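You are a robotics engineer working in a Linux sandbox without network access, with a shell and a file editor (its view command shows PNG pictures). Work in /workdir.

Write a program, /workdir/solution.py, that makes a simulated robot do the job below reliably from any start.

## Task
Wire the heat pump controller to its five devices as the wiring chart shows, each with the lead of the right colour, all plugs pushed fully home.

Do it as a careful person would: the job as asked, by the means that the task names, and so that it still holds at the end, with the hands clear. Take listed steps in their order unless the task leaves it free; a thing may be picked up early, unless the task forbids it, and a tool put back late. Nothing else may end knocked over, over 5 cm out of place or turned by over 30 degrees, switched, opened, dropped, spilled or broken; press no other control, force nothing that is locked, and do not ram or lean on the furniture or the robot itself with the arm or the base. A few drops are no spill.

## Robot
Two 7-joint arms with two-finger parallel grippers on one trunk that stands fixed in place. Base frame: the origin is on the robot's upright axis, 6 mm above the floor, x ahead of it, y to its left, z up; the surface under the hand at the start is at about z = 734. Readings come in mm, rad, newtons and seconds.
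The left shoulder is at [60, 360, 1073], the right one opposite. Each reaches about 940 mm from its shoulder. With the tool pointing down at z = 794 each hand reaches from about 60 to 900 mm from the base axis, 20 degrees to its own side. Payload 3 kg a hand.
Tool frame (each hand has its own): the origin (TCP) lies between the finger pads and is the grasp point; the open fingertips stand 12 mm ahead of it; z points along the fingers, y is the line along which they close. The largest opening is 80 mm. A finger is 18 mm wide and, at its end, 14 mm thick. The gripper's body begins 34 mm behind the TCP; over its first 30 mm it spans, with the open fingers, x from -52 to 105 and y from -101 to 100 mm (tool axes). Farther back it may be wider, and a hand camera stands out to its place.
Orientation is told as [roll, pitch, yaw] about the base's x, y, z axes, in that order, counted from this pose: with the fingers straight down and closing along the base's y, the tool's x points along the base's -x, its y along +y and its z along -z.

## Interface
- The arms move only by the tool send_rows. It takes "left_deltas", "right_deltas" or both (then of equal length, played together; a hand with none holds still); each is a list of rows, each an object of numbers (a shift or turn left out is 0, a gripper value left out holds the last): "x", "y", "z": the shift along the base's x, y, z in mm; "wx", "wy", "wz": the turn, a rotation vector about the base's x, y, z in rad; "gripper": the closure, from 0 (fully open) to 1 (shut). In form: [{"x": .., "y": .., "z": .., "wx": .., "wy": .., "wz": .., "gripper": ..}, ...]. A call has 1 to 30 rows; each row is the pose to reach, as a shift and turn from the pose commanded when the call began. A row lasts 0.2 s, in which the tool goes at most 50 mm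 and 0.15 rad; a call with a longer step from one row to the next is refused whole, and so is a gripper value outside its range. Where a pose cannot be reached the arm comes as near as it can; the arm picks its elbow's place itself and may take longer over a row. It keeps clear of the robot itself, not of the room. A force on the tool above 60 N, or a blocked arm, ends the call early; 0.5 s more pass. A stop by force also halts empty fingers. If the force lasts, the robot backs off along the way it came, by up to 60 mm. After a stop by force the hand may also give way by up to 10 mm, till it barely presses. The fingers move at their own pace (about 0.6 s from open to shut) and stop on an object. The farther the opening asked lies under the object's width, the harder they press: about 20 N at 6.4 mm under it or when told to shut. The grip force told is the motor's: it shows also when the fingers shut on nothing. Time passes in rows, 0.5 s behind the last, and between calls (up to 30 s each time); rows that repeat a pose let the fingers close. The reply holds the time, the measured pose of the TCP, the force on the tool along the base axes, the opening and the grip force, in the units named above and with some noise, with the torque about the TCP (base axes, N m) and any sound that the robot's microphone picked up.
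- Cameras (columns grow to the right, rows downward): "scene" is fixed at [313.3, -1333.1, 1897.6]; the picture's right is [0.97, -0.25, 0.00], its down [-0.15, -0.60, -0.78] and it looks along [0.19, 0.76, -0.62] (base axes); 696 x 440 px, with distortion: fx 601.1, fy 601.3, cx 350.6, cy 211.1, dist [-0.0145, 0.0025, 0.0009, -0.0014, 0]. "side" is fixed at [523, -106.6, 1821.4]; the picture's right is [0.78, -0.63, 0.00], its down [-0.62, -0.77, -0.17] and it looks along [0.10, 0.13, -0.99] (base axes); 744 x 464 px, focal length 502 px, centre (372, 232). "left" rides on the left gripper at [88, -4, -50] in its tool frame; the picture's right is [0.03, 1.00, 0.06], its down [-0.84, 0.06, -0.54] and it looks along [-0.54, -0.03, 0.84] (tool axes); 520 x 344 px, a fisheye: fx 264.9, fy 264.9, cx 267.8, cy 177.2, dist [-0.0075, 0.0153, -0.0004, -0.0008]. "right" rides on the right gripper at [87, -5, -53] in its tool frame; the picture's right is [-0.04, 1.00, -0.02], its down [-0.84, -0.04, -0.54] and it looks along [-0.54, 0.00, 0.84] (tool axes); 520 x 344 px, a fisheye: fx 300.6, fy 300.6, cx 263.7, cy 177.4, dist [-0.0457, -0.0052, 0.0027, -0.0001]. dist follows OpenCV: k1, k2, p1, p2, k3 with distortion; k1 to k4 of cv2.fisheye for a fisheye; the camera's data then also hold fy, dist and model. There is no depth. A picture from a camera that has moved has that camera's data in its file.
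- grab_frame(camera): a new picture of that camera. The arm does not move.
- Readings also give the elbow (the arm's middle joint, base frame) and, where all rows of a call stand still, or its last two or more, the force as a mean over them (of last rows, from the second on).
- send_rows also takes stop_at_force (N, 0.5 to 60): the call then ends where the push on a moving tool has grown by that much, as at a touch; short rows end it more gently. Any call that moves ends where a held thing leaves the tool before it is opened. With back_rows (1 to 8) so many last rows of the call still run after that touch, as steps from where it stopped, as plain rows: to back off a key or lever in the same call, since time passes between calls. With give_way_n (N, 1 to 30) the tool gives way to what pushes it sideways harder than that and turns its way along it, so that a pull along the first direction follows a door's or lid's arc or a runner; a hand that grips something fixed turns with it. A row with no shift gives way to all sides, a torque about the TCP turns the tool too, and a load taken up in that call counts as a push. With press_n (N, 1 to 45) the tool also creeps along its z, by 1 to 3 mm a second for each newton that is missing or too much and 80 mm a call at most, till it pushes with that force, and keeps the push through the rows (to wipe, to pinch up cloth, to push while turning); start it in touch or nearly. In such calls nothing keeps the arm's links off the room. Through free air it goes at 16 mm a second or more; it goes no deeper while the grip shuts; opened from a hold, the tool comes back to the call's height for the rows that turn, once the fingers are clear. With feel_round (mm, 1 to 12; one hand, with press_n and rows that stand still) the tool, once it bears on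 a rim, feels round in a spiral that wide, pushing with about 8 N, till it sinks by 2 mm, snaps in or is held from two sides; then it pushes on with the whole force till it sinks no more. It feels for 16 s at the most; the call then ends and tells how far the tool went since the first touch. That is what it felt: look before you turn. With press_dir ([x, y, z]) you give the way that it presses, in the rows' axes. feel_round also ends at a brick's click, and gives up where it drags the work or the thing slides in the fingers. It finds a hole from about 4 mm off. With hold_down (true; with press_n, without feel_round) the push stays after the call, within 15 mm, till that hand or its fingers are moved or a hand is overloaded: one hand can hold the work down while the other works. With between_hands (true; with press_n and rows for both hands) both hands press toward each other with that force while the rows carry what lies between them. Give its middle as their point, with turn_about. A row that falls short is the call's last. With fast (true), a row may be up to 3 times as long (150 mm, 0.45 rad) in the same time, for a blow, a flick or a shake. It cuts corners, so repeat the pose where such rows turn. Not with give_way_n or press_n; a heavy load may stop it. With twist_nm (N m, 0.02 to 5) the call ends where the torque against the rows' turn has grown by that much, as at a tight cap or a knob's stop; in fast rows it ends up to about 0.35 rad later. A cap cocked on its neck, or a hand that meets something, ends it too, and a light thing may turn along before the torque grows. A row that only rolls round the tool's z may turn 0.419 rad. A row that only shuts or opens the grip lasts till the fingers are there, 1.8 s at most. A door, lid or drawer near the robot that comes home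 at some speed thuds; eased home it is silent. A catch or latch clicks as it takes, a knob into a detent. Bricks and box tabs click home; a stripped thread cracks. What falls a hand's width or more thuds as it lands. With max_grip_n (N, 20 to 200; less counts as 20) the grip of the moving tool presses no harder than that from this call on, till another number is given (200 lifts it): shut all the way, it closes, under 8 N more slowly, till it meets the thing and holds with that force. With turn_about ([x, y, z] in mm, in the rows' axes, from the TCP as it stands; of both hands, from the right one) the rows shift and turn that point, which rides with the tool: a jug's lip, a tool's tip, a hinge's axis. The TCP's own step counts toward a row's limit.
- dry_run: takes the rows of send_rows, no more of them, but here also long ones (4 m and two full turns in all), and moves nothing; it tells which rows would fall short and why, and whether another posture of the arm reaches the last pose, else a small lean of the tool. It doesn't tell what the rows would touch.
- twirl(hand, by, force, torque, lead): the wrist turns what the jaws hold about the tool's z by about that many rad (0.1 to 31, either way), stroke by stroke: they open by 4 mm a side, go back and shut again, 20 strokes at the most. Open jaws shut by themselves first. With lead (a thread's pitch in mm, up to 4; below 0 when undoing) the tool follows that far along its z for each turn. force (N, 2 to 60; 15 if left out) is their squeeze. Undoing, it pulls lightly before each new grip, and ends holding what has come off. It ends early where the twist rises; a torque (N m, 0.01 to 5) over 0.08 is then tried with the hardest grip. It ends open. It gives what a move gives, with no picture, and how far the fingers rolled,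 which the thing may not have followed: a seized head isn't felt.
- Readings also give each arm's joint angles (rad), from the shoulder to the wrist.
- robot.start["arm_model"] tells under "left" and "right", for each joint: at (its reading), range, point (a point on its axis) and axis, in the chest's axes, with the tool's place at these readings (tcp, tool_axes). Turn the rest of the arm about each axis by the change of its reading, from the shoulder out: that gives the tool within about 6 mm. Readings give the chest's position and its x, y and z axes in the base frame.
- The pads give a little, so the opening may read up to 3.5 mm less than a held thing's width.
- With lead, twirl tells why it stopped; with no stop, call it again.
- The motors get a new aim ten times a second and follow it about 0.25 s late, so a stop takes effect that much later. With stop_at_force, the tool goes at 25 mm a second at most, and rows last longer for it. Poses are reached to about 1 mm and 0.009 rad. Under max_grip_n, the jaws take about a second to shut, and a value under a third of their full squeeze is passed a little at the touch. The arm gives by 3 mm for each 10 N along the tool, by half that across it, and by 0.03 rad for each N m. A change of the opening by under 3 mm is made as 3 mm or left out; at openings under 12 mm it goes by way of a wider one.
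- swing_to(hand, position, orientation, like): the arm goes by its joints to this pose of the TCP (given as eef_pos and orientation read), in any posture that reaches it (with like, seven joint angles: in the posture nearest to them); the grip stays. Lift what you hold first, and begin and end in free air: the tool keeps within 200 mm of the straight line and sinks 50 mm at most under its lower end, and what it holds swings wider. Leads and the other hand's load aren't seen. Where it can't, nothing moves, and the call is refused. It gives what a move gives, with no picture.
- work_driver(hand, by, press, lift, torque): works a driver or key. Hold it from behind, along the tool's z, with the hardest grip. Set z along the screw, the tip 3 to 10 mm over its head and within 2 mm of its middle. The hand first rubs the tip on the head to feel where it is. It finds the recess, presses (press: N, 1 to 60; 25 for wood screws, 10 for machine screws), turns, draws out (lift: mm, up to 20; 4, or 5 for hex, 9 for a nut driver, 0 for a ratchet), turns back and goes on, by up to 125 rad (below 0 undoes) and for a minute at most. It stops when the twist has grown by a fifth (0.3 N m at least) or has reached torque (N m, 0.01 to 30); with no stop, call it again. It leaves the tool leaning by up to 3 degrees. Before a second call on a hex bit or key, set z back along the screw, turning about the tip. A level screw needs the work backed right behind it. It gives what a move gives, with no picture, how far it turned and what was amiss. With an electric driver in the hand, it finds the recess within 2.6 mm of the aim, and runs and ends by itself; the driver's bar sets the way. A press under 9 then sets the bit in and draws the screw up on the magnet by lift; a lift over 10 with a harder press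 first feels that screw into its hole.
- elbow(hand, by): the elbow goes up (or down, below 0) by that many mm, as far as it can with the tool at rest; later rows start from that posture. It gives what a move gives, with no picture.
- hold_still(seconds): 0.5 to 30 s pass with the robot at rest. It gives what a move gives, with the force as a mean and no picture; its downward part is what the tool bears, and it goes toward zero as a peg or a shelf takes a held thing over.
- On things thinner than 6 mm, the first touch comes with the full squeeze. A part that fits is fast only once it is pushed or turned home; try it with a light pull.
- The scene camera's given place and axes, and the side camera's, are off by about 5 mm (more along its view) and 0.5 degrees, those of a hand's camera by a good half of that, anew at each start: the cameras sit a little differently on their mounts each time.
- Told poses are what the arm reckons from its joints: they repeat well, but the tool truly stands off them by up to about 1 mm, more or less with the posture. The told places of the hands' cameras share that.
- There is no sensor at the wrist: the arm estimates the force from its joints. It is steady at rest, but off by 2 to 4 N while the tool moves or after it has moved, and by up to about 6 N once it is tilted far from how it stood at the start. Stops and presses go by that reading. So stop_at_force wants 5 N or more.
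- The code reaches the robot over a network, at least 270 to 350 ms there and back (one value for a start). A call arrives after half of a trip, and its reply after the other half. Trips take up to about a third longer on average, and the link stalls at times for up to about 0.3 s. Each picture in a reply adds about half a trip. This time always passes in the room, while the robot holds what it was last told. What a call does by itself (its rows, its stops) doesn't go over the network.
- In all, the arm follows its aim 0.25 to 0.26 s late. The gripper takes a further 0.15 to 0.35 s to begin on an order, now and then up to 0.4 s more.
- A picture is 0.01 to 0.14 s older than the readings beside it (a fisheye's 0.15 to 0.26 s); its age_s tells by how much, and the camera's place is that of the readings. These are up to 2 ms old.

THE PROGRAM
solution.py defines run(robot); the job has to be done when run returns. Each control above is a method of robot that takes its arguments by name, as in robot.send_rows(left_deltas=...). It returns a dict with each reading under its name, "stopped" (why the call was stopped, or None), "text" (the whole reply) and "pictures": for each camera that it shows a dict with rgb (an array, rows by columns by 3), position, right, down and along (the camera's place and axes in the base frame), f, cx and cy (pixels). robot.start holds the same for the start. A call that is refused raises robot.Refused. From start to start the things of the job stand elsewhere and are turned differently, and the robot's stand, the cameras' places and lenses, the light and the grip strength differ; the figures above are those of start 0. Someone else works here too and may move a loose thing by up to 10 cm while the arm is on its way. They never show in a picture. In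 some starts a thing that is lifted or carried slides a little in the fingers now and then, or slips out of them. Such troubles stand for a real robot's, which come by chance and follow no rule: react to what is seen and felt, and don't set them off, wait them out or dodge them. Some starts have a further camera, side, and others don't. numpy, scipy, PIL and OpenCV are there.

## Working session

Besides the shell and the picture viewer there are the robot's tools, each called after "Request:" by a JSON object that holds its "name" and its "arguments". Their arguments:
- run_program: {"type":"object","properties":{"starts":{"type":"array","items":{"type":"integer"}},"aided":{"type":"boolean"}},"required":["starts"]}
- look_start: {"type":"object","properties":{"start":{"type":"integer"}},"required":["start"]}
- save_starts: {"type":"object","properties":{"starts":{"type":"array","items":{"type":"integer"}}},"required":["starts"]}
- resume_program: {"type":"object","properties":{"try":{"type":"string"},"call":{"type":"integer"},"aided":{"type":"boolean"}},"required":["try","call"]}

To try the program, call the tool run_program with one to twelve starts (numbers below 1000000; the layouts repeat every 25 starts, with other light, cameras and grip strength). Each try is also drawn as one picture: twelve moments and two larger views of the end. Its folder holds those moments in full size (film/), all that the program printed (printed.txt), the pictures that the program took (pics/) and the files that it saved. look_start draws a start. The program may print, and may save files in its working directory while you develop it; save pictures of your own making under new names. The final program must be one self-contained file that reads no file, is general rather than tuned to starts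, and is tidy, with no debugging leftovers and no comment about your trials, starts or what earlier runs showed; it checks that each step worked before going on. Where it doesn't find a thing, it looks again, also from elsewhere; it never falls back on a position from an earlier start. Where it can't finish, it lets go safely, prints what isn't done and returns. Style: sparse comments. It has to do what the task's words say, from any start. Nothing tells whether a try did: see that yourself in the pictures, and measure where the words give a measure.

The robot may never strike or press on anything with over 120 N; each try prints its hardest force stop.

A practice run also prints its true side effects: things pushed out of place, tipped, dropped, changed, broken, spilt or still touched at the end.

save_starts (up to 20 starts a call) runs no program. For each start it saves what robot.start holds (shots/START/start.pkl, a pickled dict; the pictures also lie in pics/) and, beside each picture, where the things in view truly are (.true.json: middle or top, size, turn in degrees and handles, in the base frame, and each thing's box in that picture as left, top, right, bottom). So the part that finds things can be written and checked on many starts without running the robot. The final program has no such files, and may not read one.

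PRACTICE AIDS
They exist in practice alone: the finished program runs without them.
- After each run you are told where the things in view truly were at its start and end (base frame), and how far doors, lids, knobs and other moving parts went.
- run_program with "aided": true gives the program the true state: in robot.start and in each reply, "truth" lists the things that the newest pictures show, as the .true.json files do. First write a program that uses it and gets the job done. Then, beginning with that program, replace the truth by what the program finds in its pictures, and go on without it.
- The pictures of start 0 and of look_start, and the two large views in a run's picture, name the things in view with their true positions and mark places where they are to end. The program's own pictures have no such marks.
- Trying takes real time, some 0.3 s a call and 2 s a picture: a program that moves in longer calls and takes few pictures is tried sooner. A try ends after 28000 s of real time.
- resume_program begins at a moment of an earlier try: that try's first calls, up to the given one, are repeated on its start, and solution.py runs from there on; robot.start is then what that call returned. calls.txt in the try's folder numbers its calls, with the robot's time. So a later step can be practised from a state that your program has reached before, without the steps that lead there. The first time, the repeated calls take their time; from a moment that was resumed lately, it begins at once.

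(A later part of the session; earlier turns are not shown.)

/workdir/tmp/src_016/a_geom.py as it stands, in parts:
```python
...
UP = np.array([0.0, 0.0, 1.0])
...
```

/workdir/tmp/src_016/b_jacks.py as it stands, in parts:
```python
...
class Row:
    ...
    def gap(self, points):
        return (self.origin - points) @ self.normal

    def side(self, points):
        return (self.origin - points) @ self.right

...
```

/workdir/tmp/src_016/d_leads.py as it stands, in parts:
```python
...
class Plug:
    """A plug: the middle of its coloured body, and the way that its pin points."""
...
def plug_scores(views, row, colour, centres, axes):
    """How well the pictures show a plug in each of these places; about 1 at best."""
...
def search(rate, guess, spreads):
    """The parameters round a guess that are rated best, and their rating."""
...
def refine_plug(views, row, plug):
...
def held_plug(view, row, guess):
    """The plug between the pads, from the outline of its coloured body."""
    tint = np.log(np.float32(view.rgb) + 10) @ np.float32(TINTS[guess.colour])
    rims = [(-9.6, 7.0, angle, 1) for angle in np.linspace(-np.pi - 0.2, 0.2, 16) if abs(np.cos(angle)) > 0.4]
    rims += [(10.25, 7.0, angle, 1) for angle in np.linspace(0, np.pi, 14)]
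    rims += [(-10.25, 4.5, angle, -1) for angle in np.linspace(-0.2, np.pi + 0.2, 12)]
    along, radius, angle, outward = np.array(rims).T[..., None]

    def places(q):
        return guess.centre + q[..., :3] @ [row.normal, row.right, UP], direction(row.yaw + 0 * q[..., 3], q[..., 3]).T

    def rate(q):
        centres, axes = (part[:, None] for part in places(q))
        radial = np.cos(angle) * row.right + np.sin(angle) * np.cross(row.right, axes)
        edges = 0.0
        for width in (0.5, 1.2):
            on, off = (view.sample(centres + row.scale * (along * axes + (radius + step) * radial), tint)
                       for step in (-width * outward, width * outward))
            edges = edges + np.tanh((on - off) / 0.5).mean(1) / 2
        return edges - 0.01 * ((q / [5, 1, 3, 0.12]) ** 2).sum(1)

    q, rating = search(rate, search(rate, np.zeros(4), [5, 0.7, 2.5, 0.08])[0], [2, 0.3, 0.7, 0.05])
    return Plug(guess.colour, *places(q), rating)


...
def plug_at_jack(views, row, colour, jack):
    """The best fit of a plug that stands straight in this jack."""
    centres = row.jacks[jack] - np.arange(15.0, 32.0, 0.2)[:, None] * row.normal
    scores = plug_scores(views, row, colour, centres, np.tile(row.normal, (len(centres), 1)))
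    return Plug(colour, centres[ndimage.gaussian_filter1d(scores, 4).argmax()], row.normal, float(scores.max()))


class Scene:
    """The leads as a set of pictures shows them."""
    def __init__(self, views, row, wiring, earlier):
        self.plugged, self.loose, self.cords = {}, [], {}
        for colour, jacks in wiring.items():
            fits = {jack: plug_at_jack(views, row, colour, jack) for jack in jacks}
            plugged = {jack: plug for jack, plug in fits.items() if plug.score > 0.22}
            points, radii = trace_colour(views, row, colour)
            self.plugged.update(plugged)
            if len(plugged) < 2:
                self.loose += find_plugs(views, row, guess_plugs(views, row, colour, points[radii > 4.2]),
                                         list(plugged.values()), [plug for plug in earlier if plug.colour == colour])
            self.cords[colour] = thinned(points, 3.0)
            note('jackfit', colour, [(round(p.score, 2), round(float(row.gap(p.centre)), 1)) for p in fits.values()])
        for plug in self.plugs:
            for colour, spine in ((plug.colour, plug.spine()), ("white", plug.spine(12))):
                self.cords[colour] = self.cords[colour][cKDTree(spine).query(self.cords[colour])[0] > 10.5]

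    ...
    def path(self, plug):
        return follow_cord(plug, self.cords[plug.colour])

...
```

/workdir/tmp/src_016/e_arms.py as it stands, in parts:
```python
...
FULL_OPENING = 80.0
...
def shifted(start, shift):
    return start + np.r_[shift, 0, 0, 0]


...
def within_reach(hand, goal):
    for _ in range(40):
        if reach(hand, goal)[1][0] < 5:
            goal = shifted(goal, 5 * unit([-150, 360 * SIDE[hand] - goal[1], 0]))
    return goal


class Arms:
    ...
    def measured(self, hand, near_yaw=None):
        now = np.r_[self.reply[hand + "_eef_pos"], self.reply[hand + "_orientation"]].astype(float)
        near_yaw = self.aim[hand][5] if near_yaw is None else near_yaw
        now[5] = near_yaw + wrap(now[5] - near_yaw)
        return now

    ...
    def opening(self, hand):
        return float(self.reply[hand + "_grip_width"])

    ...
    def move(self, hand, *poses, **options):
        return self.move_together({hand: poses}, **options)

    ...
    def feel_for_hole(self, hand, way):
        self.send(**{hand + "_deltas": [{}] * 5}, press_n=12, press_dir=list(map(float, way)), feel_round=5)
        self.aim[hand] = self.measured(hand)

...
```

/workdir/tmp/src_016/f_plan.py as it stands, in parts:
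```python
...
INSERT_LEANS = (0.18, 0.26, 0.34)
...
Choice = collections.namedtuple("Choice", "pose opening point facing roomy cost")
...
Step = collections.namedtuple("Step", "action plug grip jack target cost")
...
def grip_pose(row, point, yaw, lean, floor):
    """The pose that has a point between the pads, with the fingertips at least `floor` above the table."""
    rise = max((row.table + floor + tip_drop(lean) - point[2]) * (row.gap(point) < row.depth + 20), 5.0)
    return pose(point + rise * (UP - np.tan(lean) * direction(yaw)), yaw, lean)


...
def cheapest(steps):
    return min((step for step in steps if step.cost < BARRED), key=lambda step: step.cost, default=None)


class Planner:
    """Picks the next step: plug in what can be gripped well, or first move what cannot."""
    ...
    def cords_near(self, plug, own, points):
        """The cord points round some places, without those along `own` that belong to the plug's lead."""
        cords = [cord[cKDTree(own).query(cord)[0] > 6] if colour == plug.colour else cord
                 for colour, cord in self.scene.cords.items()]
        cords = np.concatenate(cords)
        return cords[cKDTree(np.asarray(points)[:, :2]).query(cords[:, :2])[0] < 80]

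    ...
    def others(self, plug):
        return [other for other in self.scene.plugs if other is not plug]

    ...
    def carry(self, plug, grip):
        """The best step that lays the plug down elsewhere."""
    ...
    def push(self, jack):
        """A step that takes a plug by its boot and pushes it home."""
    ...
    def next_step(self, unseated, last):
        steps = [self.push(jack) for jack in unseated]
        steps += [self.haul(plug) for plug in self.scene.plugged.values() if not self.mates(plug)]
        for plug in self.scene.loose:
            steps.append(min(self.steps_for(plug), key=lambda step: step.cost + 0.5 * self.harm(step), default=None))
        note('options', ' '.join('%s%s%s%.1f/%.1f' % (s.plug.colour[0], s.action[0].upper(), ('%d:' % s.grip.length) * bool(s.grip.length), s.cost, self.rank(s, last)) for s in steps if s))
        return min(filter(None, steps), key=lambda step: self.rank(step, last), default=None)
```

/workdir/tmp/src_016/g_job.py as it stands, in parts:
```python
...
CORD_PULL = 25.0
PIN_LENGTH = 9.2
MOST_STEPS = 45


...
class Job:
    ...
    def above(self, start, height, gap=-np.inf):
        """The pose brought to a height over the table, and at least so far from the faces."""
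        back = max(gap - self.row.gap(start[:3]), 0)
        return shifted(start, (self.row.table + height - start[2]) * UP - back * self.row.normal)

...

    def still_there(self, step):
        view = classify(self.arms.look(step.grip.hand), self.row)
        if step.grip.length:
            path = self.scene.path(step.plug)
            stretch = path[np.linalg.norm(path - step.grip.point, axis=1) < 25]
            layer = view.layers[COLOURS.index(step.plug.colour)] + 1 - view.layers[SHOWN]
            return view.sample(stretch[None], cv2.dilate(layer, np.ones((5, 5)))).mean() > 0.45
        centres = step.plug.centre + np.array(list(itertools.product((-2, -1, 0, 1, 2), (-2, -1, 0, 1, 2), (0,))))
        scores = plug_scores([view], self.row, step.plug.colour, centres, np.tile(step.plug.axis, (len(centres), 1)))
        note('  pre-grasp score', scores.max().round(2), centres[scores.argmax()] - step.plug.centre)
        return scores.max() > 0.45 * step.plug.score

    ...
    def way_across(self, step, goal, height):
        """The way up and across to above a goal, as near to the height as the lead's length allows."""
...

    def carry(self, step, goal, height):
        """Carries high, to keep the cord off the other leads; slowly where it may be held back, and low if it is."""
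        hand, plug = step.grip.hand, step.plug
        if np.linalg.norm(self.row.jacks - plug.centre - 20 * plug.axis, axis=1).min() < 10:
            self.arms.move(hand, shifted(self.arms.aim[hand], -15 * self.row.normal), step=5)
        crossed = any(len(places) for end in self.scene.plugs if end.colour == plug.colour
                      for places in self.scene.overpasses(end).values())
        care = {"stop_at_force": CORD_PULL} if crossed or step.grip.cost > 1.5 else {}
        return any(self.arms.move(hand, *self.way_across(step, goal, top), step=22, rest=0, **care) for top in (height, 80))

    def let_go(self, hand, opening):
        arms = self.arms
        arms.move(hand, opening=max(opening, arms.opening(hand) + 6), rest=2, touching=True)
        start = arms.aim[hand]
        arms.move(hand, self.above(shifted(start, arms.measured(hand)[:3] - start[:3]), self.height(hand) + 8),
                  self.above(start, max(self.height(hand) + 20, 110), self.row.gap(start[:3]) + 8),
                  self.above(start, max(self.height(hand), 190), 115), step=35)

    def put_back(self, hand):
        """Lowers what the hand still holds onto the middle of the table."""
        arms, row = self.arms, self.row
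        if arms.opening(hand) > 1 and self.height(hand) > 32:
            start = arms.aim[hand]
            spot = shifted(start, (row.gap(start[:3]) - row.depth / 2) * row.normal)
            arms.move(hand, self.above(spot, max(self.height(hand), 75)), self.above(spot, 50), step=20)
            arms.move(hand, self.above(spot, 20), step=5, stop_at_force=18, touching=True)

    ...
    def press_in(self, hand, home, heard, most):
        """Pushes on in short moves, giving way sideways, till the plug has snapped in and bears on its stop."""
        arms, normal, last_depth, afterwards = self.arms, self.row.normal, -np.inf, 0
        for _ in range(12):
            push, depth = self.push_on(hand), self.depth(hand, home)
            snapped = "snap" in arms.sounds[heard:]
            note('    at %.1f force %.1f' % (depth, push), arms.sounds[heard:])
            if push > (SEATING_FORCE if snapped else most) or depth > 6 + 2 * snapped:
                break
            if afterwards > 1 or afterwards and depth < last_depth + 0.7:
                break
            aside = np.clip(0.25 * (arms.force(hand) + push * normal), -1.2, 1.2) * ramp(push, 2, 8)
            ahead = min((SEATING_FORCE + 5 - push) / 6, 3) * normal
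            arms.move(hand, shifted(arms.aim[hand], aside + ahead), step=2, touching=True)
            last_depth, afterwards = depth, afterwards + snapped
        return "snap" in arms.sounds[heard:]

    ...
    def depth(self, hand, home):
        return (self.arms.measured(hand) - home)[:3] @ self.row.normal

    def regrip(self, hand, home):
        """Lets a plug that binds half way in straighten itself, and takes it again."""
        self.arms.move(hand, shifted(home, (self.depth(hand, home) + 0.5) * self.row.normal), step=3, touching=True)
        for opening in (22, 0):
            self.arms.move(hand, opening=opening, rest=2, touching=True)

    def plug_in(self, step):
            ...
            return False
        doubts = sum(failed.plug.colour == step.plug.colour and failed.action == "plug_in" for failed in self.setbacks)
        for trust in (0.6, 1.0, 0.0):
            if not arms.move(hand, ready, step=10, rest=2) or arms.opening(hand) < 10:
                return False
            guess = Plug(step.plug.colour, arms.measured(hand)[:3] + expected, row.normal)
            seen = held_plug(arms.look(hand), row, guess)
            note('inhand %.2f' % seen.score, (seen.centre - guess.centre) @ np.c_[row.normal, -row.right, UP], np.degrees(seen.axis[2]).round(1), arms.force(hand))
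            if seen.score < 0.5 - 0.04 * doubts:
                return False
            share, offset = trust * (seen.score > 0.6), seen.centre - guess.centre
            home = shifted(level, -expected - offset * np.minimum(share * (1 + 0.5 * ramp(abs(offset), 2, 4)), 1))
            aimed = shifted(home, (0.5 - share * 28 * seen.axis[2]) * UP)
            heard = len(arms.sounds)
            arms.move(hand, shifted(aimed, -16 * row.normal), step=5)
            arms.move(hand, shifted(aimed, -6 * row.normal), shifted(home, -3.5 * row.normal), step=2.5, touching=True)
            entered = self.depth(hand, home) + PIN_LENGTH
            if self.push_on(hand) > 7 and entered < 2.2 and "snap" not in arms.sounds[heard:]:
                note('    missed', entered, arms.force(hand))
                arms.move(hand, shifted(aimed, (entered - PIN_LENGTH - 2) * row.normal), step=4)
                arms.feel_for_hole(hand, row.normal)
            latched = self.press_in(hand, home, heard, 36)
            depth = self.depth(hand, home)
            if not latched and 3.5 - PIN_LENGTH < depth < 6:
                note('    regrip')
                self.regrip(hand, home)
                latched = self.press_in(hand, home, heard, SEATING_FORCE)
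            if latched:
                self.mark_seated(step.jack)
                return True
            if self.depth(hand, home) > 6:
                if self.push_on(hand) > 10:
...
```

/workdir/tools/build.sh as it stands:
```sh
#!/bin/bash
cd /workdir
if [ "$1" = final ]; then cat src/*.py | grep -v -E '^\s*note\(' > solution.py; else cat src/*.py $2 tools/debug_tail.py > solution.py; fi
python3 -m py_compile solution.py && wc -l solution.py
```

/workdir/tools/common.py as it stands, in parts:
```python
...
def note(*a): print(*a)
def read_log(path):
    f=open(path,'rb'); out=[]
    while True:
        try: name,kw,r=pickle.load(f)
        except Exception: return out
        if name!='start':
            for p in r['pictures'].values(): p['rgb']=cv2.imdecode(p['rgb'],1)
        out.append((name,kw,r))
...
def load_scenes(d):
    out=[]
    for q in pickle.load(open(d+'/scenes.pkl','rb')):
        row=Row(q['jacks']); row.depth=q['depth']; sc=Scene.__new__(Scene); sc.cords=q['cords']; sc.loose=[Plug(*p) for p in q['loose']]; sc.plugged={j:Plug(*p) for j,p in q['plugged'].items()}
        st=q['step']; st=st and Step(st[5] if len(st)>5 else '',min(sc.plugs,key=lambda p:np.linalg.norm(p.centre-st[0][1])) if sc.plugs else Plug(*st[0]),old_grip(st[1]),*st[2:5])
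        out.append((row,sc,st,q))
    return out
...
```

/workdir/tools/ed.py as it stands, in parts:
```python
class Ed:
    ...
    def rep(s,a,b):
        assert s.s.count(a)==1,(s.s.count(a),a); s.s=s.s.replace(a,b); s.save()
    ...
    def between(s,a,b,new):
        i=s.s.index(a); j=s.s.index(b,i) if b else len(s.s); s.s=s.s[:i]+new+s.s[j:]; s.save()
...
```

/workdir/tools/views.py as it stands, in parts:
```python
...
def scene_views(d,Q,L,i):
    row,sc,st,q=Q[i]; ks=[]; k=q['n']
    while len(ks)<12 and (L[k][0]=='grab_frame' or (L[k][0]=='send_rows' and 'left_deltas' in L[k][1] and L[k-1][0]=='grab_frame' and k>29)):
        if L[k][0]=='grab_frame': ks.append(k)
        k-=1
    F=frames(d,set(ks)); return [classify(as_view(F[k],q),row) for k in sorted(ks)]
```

```bash
cd /workdir && python3 - <<'E'
import cv2,numpy as np,pickle
d='runs/017_start66/'
cv2.imwrite('tmp/a.png',np.vstack([cv2.imread(d+t+'.png') for t in 'abc']))
f=open(d+'log.pkl','rb')
try:
    while 1:
        n,kw,r=pickle.load(f)
        if n!='grab_frame': print(n,r.get('stopped'),r['time_s'],r['left_wrist_force'],r['left_eef_pos'])
except EOFError: pass
E
grep -n -E 'stopped|STEP' runs/016_start66/out.txt | sed -n 14,30p
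```

```text
start None 922.0 [-2.2, 0.1, 0.2] [763.4, 15.6, 796.1]
send_rows None 925.0 [-3.0, -4.8, -4.6] [758.1, 15.2, 859.6]
send_rows None 928.5 [-1.8, -3.9, -4.1] [758.4, 15.9, 859.4]
send_rows None 932.8 [0.8, -0.3, -1.3] [758.1, 15.0, 859.2]
send_rows None 943.0 [1.3, -0.7, 0.5] [598.0, 35.6, 979.4]
202:[342 62s] STEP 13 t=732 in 7 loose 3 yellow at gap 156 side -196 h 7 hd 109 rise 0.00 right plug_in 5 cost 1.0/1.0 open 24 lean 0.18
220:[369 64s] STEP 14 t=794 in 8 loose 2 blue at gap 94 side 61 h 6 hd -68 rise 0.00 right plug_in 4 cost 0.9/0.9 open 33 lean 0.18
239:[396 65s] STEP 15 t=842 in 9 loose 1 green at gap 156 side -97 h 7 hd 82 rise 0.00 right lay_down L62 cost -0.1/2.0 open 25 lean 0.00
249:[414 66s] STEP 16 t=882 in 9 loose 1 green at gap 157 side -23 h 10 hd 92 rise -0.12 left plug_in 3 cost 0.8/0.8 open 28 lean 0.06
253:      [420] ['stopped in row 13 (left hand): the force on the tool passed its limit at 65 N (the readings are from after the']
263:      [434] ['stopped in row 2 (left hand): the force on the tool passed its limit at 94 N (the readings are from after the ']
270:[442 67s] STEP 17 t=933 in 10 loose 0 red at gap 21 side 205 h 43 hd 0 rise 0.00 left push_home 1 cost 0.1/0.1 open 20 lean 0.18
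288:[465 67s] STEP 18 t=969 in 10 loose 0 red at gap 20 side 94 h 43 hd 0 rise 0.00 left push_home 2 cost 0.2/0.2 open 20 lean 0.18
305:[487 68s] STEP 19 t=1004 in 10 loose 0 blue at gap 21 side 0 h 43 hd 0 rise 0.00 right push_home 4 cost 0.2/0.2 open 20 lean 0.18
325:[512 69s] STEP 20 t=1043 in 10 loose 0
```

View /workdir/tmp/a.png

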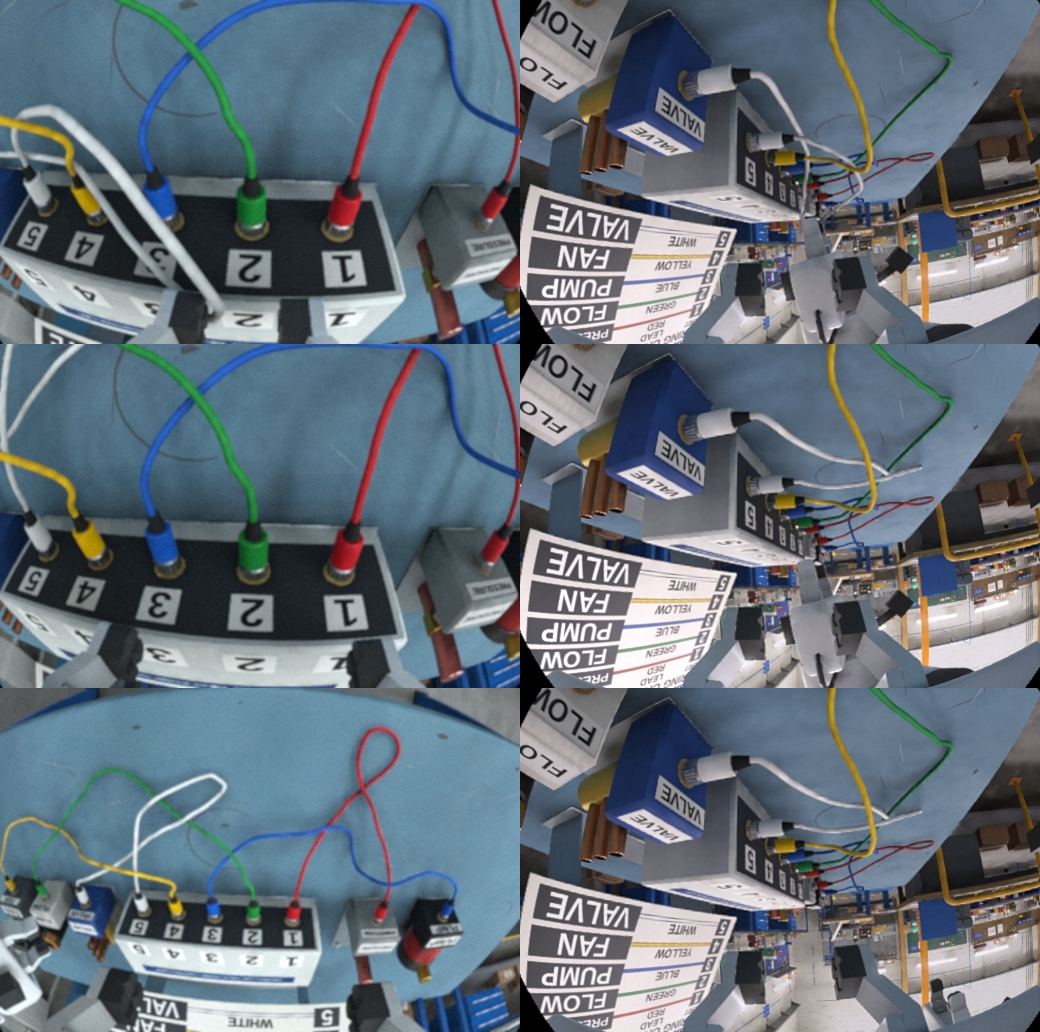

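```bash
cd /workdir && awk '/STEP 14 /,/STEP 17 /' runs/016_start60/out.txt | grep -v jackfit | cut -c1-200 | head -60; grep -h inhand runs/01[456]_*/out.txt | sed 's/.*inhand \([0-9.]*\) \[ */\1 /' | awk '{print int($2)}' | sort -n | uniq -c | tr '\n' ' '; grep jackfit runs/016_start60/out.txt | grep green | sed -n 15,20p; cat tools/views.py; cat tools/replan.py
```

```text
[392 75s] STEP 14 t=861 in 8 loose 2 green at gap 109 side 35 h 7 hd 61 rise 0.00 right plug_in 8 cost 4.8/4.8 open 28e40 lean 0.18
[394 75s]   pre-grasp score 1.11 [0. 0. 0.]
[396 75s]   down [-0.01  0.63 -0.71  0.    0.    0.  ] [-0.2  1.5  3.1] 28.3
[397 75s]   gripped 13.3
[402 75s] inhand 0.61 [14.18  0.21  1.33] -2.3 [-1.2 -1.3  1.4]
[404 75s]     missed 1.4296903011187672 [-13.2   0.5   3.1]
      [406] ['the right tool went since the first touch: [4.0, -2.0, -5.7]']
[406 75s]     at -4.6 force 8.0 []
[407 75s]     at -4.4 force 15.3 []
[408 75s]     at -4.1 force 21.4 []
[409 75s]     at -3.7 force 27.8 []
[410 75s]     at -2.8 force 33.5 []
[411 75s]     at -2.0 force 36.1 []
[411 75s]     regrip
[414 75s]     at -2.8 force 1.6 []
[415 75s]     at -2.8 force 14.9 []
[416 75s]     at -2.7 force 25.5 []
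[417 75s]     at -2.3 force 31.8 []
[418 75s]     at -1.2 force 36.1 []
[419 75s]     at -0.1 force 40.8 []
[420 75s]     at 0.1 force 45.2 []
[421 75s]     at 1.5 force 47.5 []
[422 75s]     at 2.6 force 46.6 []
[423 75s]     at 4.1 force 47.0 []
[424 75s]     at 5.2 force 46.0 []
[425 75s]     at 6.4 force 46.4 []
[427 75s]   done
[436 76s] options gP20:1.6/-19.9 rP3.0/2.1
[436 76s] STEP 15 t=971 in 9 loose 1 green at gap 29 side -275 h 45 hd 0 rise 0.00 right push_home 8 cost 1.6/1.6 open 20 lean 0.34
[440 76s]   FAILED
[449 78s] options gP20:3.3/-17.3 rP2.9/2.1
[449 78s] STEP 16 t=990 in 9 loose 1 green at gap 29 side -275 h 45 hd 0 rise 0.00 right push_home 8 cost 3.3/3.3 open 20 lean 0.34
[453 78s]   FAILED
[462 79s] options gP20:4.7/-15.9 rP2.9/2.1
[462 79s] STEP 17 t=1010 in 9 loose 1 green at gap 29 side -275 h 45 hd 0 rise 0.00 right push_home 8 cost 4.7/4.7 open 20 lean 0.34
      1 -5       6 -4       6 -3       6 -2      22 -1     121 0     105 1      65 2      27 3       8 4       4 5       1 6       1 7       1 9       1 14 [392 73s] jackfit green [(0.81, 21.3), (-0.03, 15.3)]
[436 76s] jackfit green [(0.79, 21.1), (0.47, 29.3)]
[449 77s] jackfit green [(0.79, 21.1), (0.45, 29.5)]
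[462 78s] jackfit green [(0.8, 21.1), (0.47, 29.3)]
[475 80s] jackfit green [(0.8, 20.9), (0.45, 29.5)]
[488 81s] jackfit green [(0.81, 21.1), (0.45, 29.3)]
exec(open('/workdir/tools/pregrasp.py').read().split("if __name__")[0])
def scene_views(d,Q,L,i):
    row,sc,st,q=Q[i]; ks=[]; k=q['n']
    while len(ks)<12 and (L[k][0]=='grab_frame' or (L[k][0]=='send_rows' and 'left_deltas' in L[k][1] and L[k-1][0]=='grab_frame' and k>29)):
        if L[k][0]=='grab_frame': ks.append(k)
        k-=1
    F=frames(d,set(ks)); return [classify(as_view(F[k],q),row) for k in sorted(ks)]
# replan.py RUN S:k,k ... : present planner on logged scenes
exec(open('/workdir/tools/common.py').read())
ims=[];labs=[]
for a in sys.argv[2:]:
    s,ks=a.split(':'); Q=load_scenes(rundir(int(s),int(sys.argv[1])))
    for k in map(int,ks.split(',')):
        r,sc,st,q=Q[k]; t=time.time(); print(s,k,end=' '); new=Planner(r,q['wiring'],sc,[]).next_step([],None)
        if new: print('   ->',new.plug.colour,new.action,new.jack,new.grip.length,'entry %d'%np.linalg.norm(new.grip.entry),'%.1fs'%(time.time()-t))
        ims.append(draw_step(r,sc,[new],0.5)); labs.append('%s/%d'%(s,k))
mont(ims,'/workdir/tmp/a.png',3,1,labels=labs)
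```

```bash
cd /workdir && python3 - <<'E'
exec(open('/workdir/tools/ed.py').read())
e=Ed('g_job')
e.rep('MOST_STEPS = 45','MOST_STEPS = 60')
e.rep('PIN_LENGTH = 9.2\n','PIN_LENGTH = 9.2\nBUCKLED = 3.3\n')
e.between('    def carry(self, step, goal, height):','    def put_back(self, hand):','''    def carry(self, step, goal, height):
        """Carries high, to keep the cord off the other leads, and low if the cord is held back."""
        hand, plug = step.grip.hand, step.plug
        if np.linalg.norm(self.row.jacks - plug.centre - 24 * plug.axis, axis=1).min() < 10:
            self.arms.move(hand, shifted(self.arms.aim[hand], -15 * self.row.normal), step=5)
        return any(self.arms.move(hand, *self.way_across(step, goal, top), step=22, rest=0, stop_at_force=CORD_PULL)
                   for top in (height, 80))

    def let_go(self, hand, opening):
        """Opens and draws back; a cord that has caught on a finger is tipped off it."""
        arms = self.arms
        arms.move(hand, opening=max(opening, arms.opening(hand) + 6), rest=2, touching=True)
        start, height = arms.aim[hand], self.height(hand)
        arms.move(hand, self.above(shifted(start, arms.measured(hand)[:3] - start[:3]), height + 8),
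                  self.above(start, max(height + 20, 112), self.row.gap(start[:3]) + 8), step=22, rest=0)
        arms.move(hand, opening=FULL_OPENING, rest=2)
        slack, clear = (within_reach(hand, self.above(start, *place)) for place in ((160, 70), (225, 180)))
        way = []
        for roll, pitch in ((0, -0.6), (0.6, 0), (-0.6, 0), (0, 0.6), (0, 0)):
            if arms.move(hand, *way, clear, stop_at_force=18) or not arms.reply["stopped"]:
                break
            note('  caught')
            way = [slack, slack + [0, 0, 0, roll, pitch, 0], clear + [0, 0, 0, roll, pitch, 0]]

''')
e.rep('''    def still_there(self, step):
''','''    def still_there(self, step):
        """A last look from above the grip; it is not asked twice about a place where the plug was found again."""
        if step.action == "push_home" or any(np.linalg.norm(failed.grip.point - step.grip.point) < 3 for failed in self.setbacks):
            return True
''')
e.rep('''            if afterwards > 1 or afterwards and depth < last_depth + 0.7:
                break
''','''            if afterwards > 1 or afterwards and depth < last_depth + 0.7 or not snapped and self.buckled(hand, home):
                break
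''')
e.rep('''    def regrip(self, hand, home):''','''    def off_line(self, hand, home):
        return (self.arms.measured(hand) - home)[:3] - self.depth(hand, home) * self.row.normal

    def buckled(self, hand, home):
        return np.linalg.norm(self.off_line(hand, home)) > BUCKLED

    def regrip(self, hand, home):''')
e.rep('''            if seen.score < 0.5 - 0.04 * doubts:
                return False
            share, offset = trust * (seen.score > 0.6), seen.centre - guess.centre
''','''            share, offset = trust * (seen.score > 0.6), seen.centre - guess.centre
            if seen.score < 0.5 - 0.04 * doubts or offset @ row.normal > 9 + 2 * doubts:
                return False
''')
e.rep('(0.5 - share * 28 * seen.axis[2]) * UP','(0.9 - share * 28 * seen.axis[2]) * UP')
e.rep('''                arms.feel_for_hole(hand, row.normal)
''','''                arms.feel_for_hole(hand, row.normal)
                home = shifted(home, self.off_line(hand, home))
''')
e.rep('''            if not latched and 3.5 - PIN_LENGTH < depth < 6:''','''            if not latched and 3.5 - PIN_LENGTH < depth < 6 and not self.buckled(hand, home):''')
e.rep("note('    at %.1f force %.1f' % (depth, push), arms.sounds[heard:])","note('    at %.1f force %.1f' % (depth, push), arms.sounds[heard:], self.off_line(hand, home)[1:])")
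e=Ed('d_leads')
e.rep('''    return Plug(guess.colour, *places(q), rating)
''','''    q[3] -= 0.035 * (guess.colour == "white")  # a white body merges with the bright sleeve
    return Plug(guess.colour, *places(q), rating)
''')
e.rep('''    """The best fit of a plug that stands straight in this jack."""
    centres = row.jacks[jack] - np.arange(15.0, 32.0, 0.2)[:, None] * row.normal
    scores = plug_scores(views, row, colour, centres, np.tile(row.normal, (len(centres), 1)))
    return Plug(colour, centres[ndimage.gaussian_filter1d(scores, 4).argmax()], row.normal, float(scores.max()))
''','''    """The plug that stands straight in this jack, if there is one."""
    centres = row.jacks[jack] - np.arange(15.0, 32.0, 0.2)[:, None] * row.normal
    scores = plug_scores(views, row, colour, centres, np.tile(row.normal, (len(centres), 1)))
    plug = Plug(colour, centres[ndimage.gaussian_filter1d(scores, 4).argmax()], row.normal, float(scores.max()))
    note('jackfit', colour, jack, round(plug.score, 2), round(float(row.gap(plug.centre)), 1))
    if plug.score > 0.22 and row.gap(plug.centre) > 25:
        free = refine_plug(views, row, plug)
        aside = np.linalg.norm(np.cross(free.centre - plug.centre, row.normal))
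        note('  askew?', colour, jack, round(plug.score, 2), round(free.score, 2), aside, np.degrees(np.arccos(free.axis @ row.normal)))
        if free.score > max(plug.score + 0.1, 0.45) and aside > 2.5:
            return None
    return plug if plug.score > 0.22 else None
''')
e.rep('''            plugged = {jack: plug for jack, plug in fits.items() if plug.score > 0.22}''','''            plugged = {jack: plug for jack, plug in fits.items() if plug}''')
e.rep('''            note('jackfit', colour, [(round(p.score, 2), round(float(row.gap(p.centre)), 1)) for p in fits.values()])
''','')
E
cat tools/ed.py; cat tools/common.py | head -40; grep -n jackfit tools/*
```

```text
class Ed:
    def __init__(s,p): s.p='/workdir/src/'+p+'.py'; s.s=open(s.p).read()
    def rep(s,a,b):
        assert s.s.count(a)==1,(s.s.count(a),a); s.s=s.s.replace(a,b); s.save()
    def all(s,a,b):
        assert a in s.s,a; s.s=s.s.replace(a,b); s.save()
    def between(s,a,b,new):
        i=s.s.index(a); j=s.s.index(b,i) if b else len(s.s); s.s=s.s[:i]+new+s.s[j:]; s.save()
    def save(s): open(s.p,'w').write(s.s)
import pickle,sys,glob,json,time,os
sys.path.insert(0,'/workdir/tools'); from mont import mont
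for _f in sorted(glob.glob('/workdir/src/*.py')): exec(compile(open(_f).read(),_f,'exec'))
np.set_printoptions(precision=2,suppress=True,linewidth=170)
def load_views(path):
    out=[]
    for r in pickle.load(open(path,'rb')):
        c=list(r['pictures'])[0]; v=View(r['pictures'][c]); v.hand=c; v.truth=r.get('truth'); s=r['state']; v.state=s
        if c in HANDS: v.tcp=np.array(s[c+'_eef_pos']); v.tool=tool_axes(*s[c+'_orientation'])
        out.append(v)
    return out
def note(*a): print(*a)
def read_log(path):
    f=open(path,'rb'); out=[]
    while True:
        try: name,kw,r=pickle.load(f)
        except Exception: return out
        if name!='start':
            for p in r['pictures'].values(): p['rgb']=cv2.imdecode(p['rgb'],1)
        out.append((name,kw,r))
class Replay:
    class Refused(Exception): pass
    class End(BaseException): pass
    def __init__(s,d,stop=None):
        s.log=read_log(d+'/log.pkl'); s.start=s.log[0][2]; s.n=0; s.stop=stop
    def __getattr__(s,name):
        def call(**kw):
            if s.n+1>=len(s.log) or s.n==s.stop: raise Replay.End()
            s.n+=1
            if s.log[s.n][0]!=name: print('diverged at',s.n); raise Replay.End()
            return s.log[s.n][2]
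        return call
def rundir(s,n=None): return sorted(glob.glob('/workdir/runs/%s_start%d'%('*' if n is None else '%03d'%n,s)))[-1]
PAL=np.array([(255,0,0),(0,200,0),(0,60,255),(255,220,0),(255,255,255),(255,0,255),(50,50,50)],float)
def layer_img(v):
    im=np.clip(v.layers[:7].transpose(1,2,0)@PAL,0,255); im[v.layers[SHOWN]==0]=(90,60,30); return np.uint8(im)

VERBOSE=False
def true_plugs(tr):
    out=[]
tools/brief.sh:14:        if 'chart' not in l and 'jackfit' not in l and 'options' not in l: print(l)
tools/inhand.py:14:            rest=' '.join(re.findall(r'(?:pushed|pressed) -?\d+\.\d|FAILED|snap(?=\'\] \d)',' '.join(lines[i+1:i+7]).split('jackfit')[0]))
tools/seated.py:6:        if 'jackfit' in l:
```

```bash
cd /workdir && cat > tmp/t1.py <<'E'
exec(open('/workdir/tools/views.py').read())
import re
cases=[]
for d in sorted(glob.glob('runs/01[3456]_start*')):
    pend=False; n=0
    for l in open(d+'/out.txt'):
        if 'jackfit' in l:
            for s,g in re.findall(r'\((-?[\d.]+), ([\d.]+)\)',l):
                if float(s)>0.22 and float(g)>25: pend=True
        m=re.search(r'STEP (\d+)',l)
        if m:
            if pend and n<2: cases.append((d,int(m.group(1)))); n+=1
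            pend=False
print(cases)
def note(*a):
    if a[0]!='jackfit': print(*a)
for d,i in cases:
    Q=load_scenes(d); L=[(n,kw,None) for n,kw,_ in read_log(d+'/log.pkl')]
    V=scene_views(d,Q,L,i); row,sc,st,q=Q[i]
    print(d,i); S=Scene(V,row,q['wiring'],[])
    print([(p.colour,round(row.gap(p.centre)),round(row.side(p.centre)),round(p.centre[2]-row.table),round(p.score,2)) for p in S.loose])
    new=Planner(row,q['wiring'],S,[]).next_step(set(S.plugged)-q['seated'],None)
    print('  ->',new and (new.plug.colour,new.action,new.jack,new.cost))
E
python3 tmp/t1.py
```

```text
[('runs/016_start60', 15), ('runs/016_start60', 16)]
runs/016_start60 15
  askew? green 8 0.47 0.91 6.0504844744345965 9.660071441329766
[('red', 80, 198, 6, np.float64(0.77)), ('green', 26, -274, 41, np.float64(0.92))]
options rP3.0/2.1 gL32:3.1/2.1
  -> ('red', 'plug_in', 1, np.float64(2.9618181395335963))
runs/016_start60 16
  askew? green 8 0.45 0.93 5.855557023467529 14.7947036239491
[('red', 80, 198, 6, np.float64(0.77)), ('green', 26, -274, 39, np.float64(0.93))]
options rP3.0/2.1 gP0.8/0.5
  -> ('green', 'plug_in', 8, np.float64(0.7502372741942184))
```

```bash
cd /workdir && python3 - <<'E'
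exec(open('/workdir/tools/ed.py').read())
e=Ed('f_plan')
e.between('    def push(self, jack):','        return cheapest([Step("push_home"','''    def push(self, jack):
        """A step that takes a plug by its boot, or else by its body, and pushes it home."""
        row, plug, grips = self.row, self.scene.plugged[jack], []
        for behind, length, opening, cost in ((10.25 * row.scale + 12, 20.0, 20.0, 0.0), (0.0, 0.0, 24.0, 2.5)):
            point = plug.centre - behind * row.normal
            choices = [Choice(grip_pose(row, point, row.yaw, lean, 0), opening, point, 1, True, cost + lean)
                       for lean in INSERT_LEANS]
            cords = self.cords_near(plug, self.scene.path(plug)[:8], [point])
            grips += self.grips(plug, length, choices, self.others(plug), cords, 2, 1)
''')
E
tools/build.sh debug; cp -r src tmp/src_018; cat tools/brief.sh
```

```text
1594 solution.py
#!/bin/bash
# tools/brief.sh RUN [START...]: one line a step
cd /workdir; n=$(printf %03d $1); shift
for d in $(if [ $# = 0 ]; then ls -d runs/${n}_*; else for s in "$@"; do ls -d runs/${n}_start$s; done; fi); do echo "== $d"
python3 - $d <<'P'
import sys,re
cur=None;out=[]
for l in open(sys.argv[1]+'/out.txt'):
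    l=l.rstrip()
    m=re.match(r'\[(\d+) \S+ STEP (\d+) t=\d+ in (\d+) loose (\d+)(?: (\w)\w+ at gap (\S+) side (\S+) h (\S+) hd (\S+) rise \S+ (\w)\w+ (\w+) (\S+) cost (\S+) open (\S+))?',l)
    if m:
        g=m.groups(); out.append('%s @%s %s+%s'%(g[1],g[0],g[2],g[3])+(' %s(%s,%s,%s,%s) %s %s %s c%s o%s'%(*g[4:9],g[9].upper(),g[10][:4],*g[11:]) if g[4] else ''))
    elif not out: 
        if 'chart' not in l and 'jackfit' not in l and 'options' not in l: print(l)
    elif ' at ' in l and 'force' in l and 'stopped' not in l: m=re.search(r'at (\S+) force (\S+)',l); out[-1]+=' %s:%.0f%s'%(m[1],float(m[2]),'*' if l.endswith("'snap']") else '')
    elif 'gripped' in l: out[-1]+=' w'+l.split()[-1]
    elif re.search('FAILED|regrip|missed|touched early|thud|pop|out of reach|left the|Error|Not done|stopped',l): out[-1]+=' <'+re.search('FAILED|regrip|missed|touched early|thud|pop|out of reach|left the|.*Error.*|Not done.*|stopped',l)[0]+'>'
out=[re.sub(r'( -?[0-9.]+:-?[0-9]+[*]?)+( -?[0-9.]+:-?[0-9]+[*]?)',lambda m:' n%d'%m[0].count(':')+m[2],o) for o in out]
print('\n'.join(out))
P
done
```

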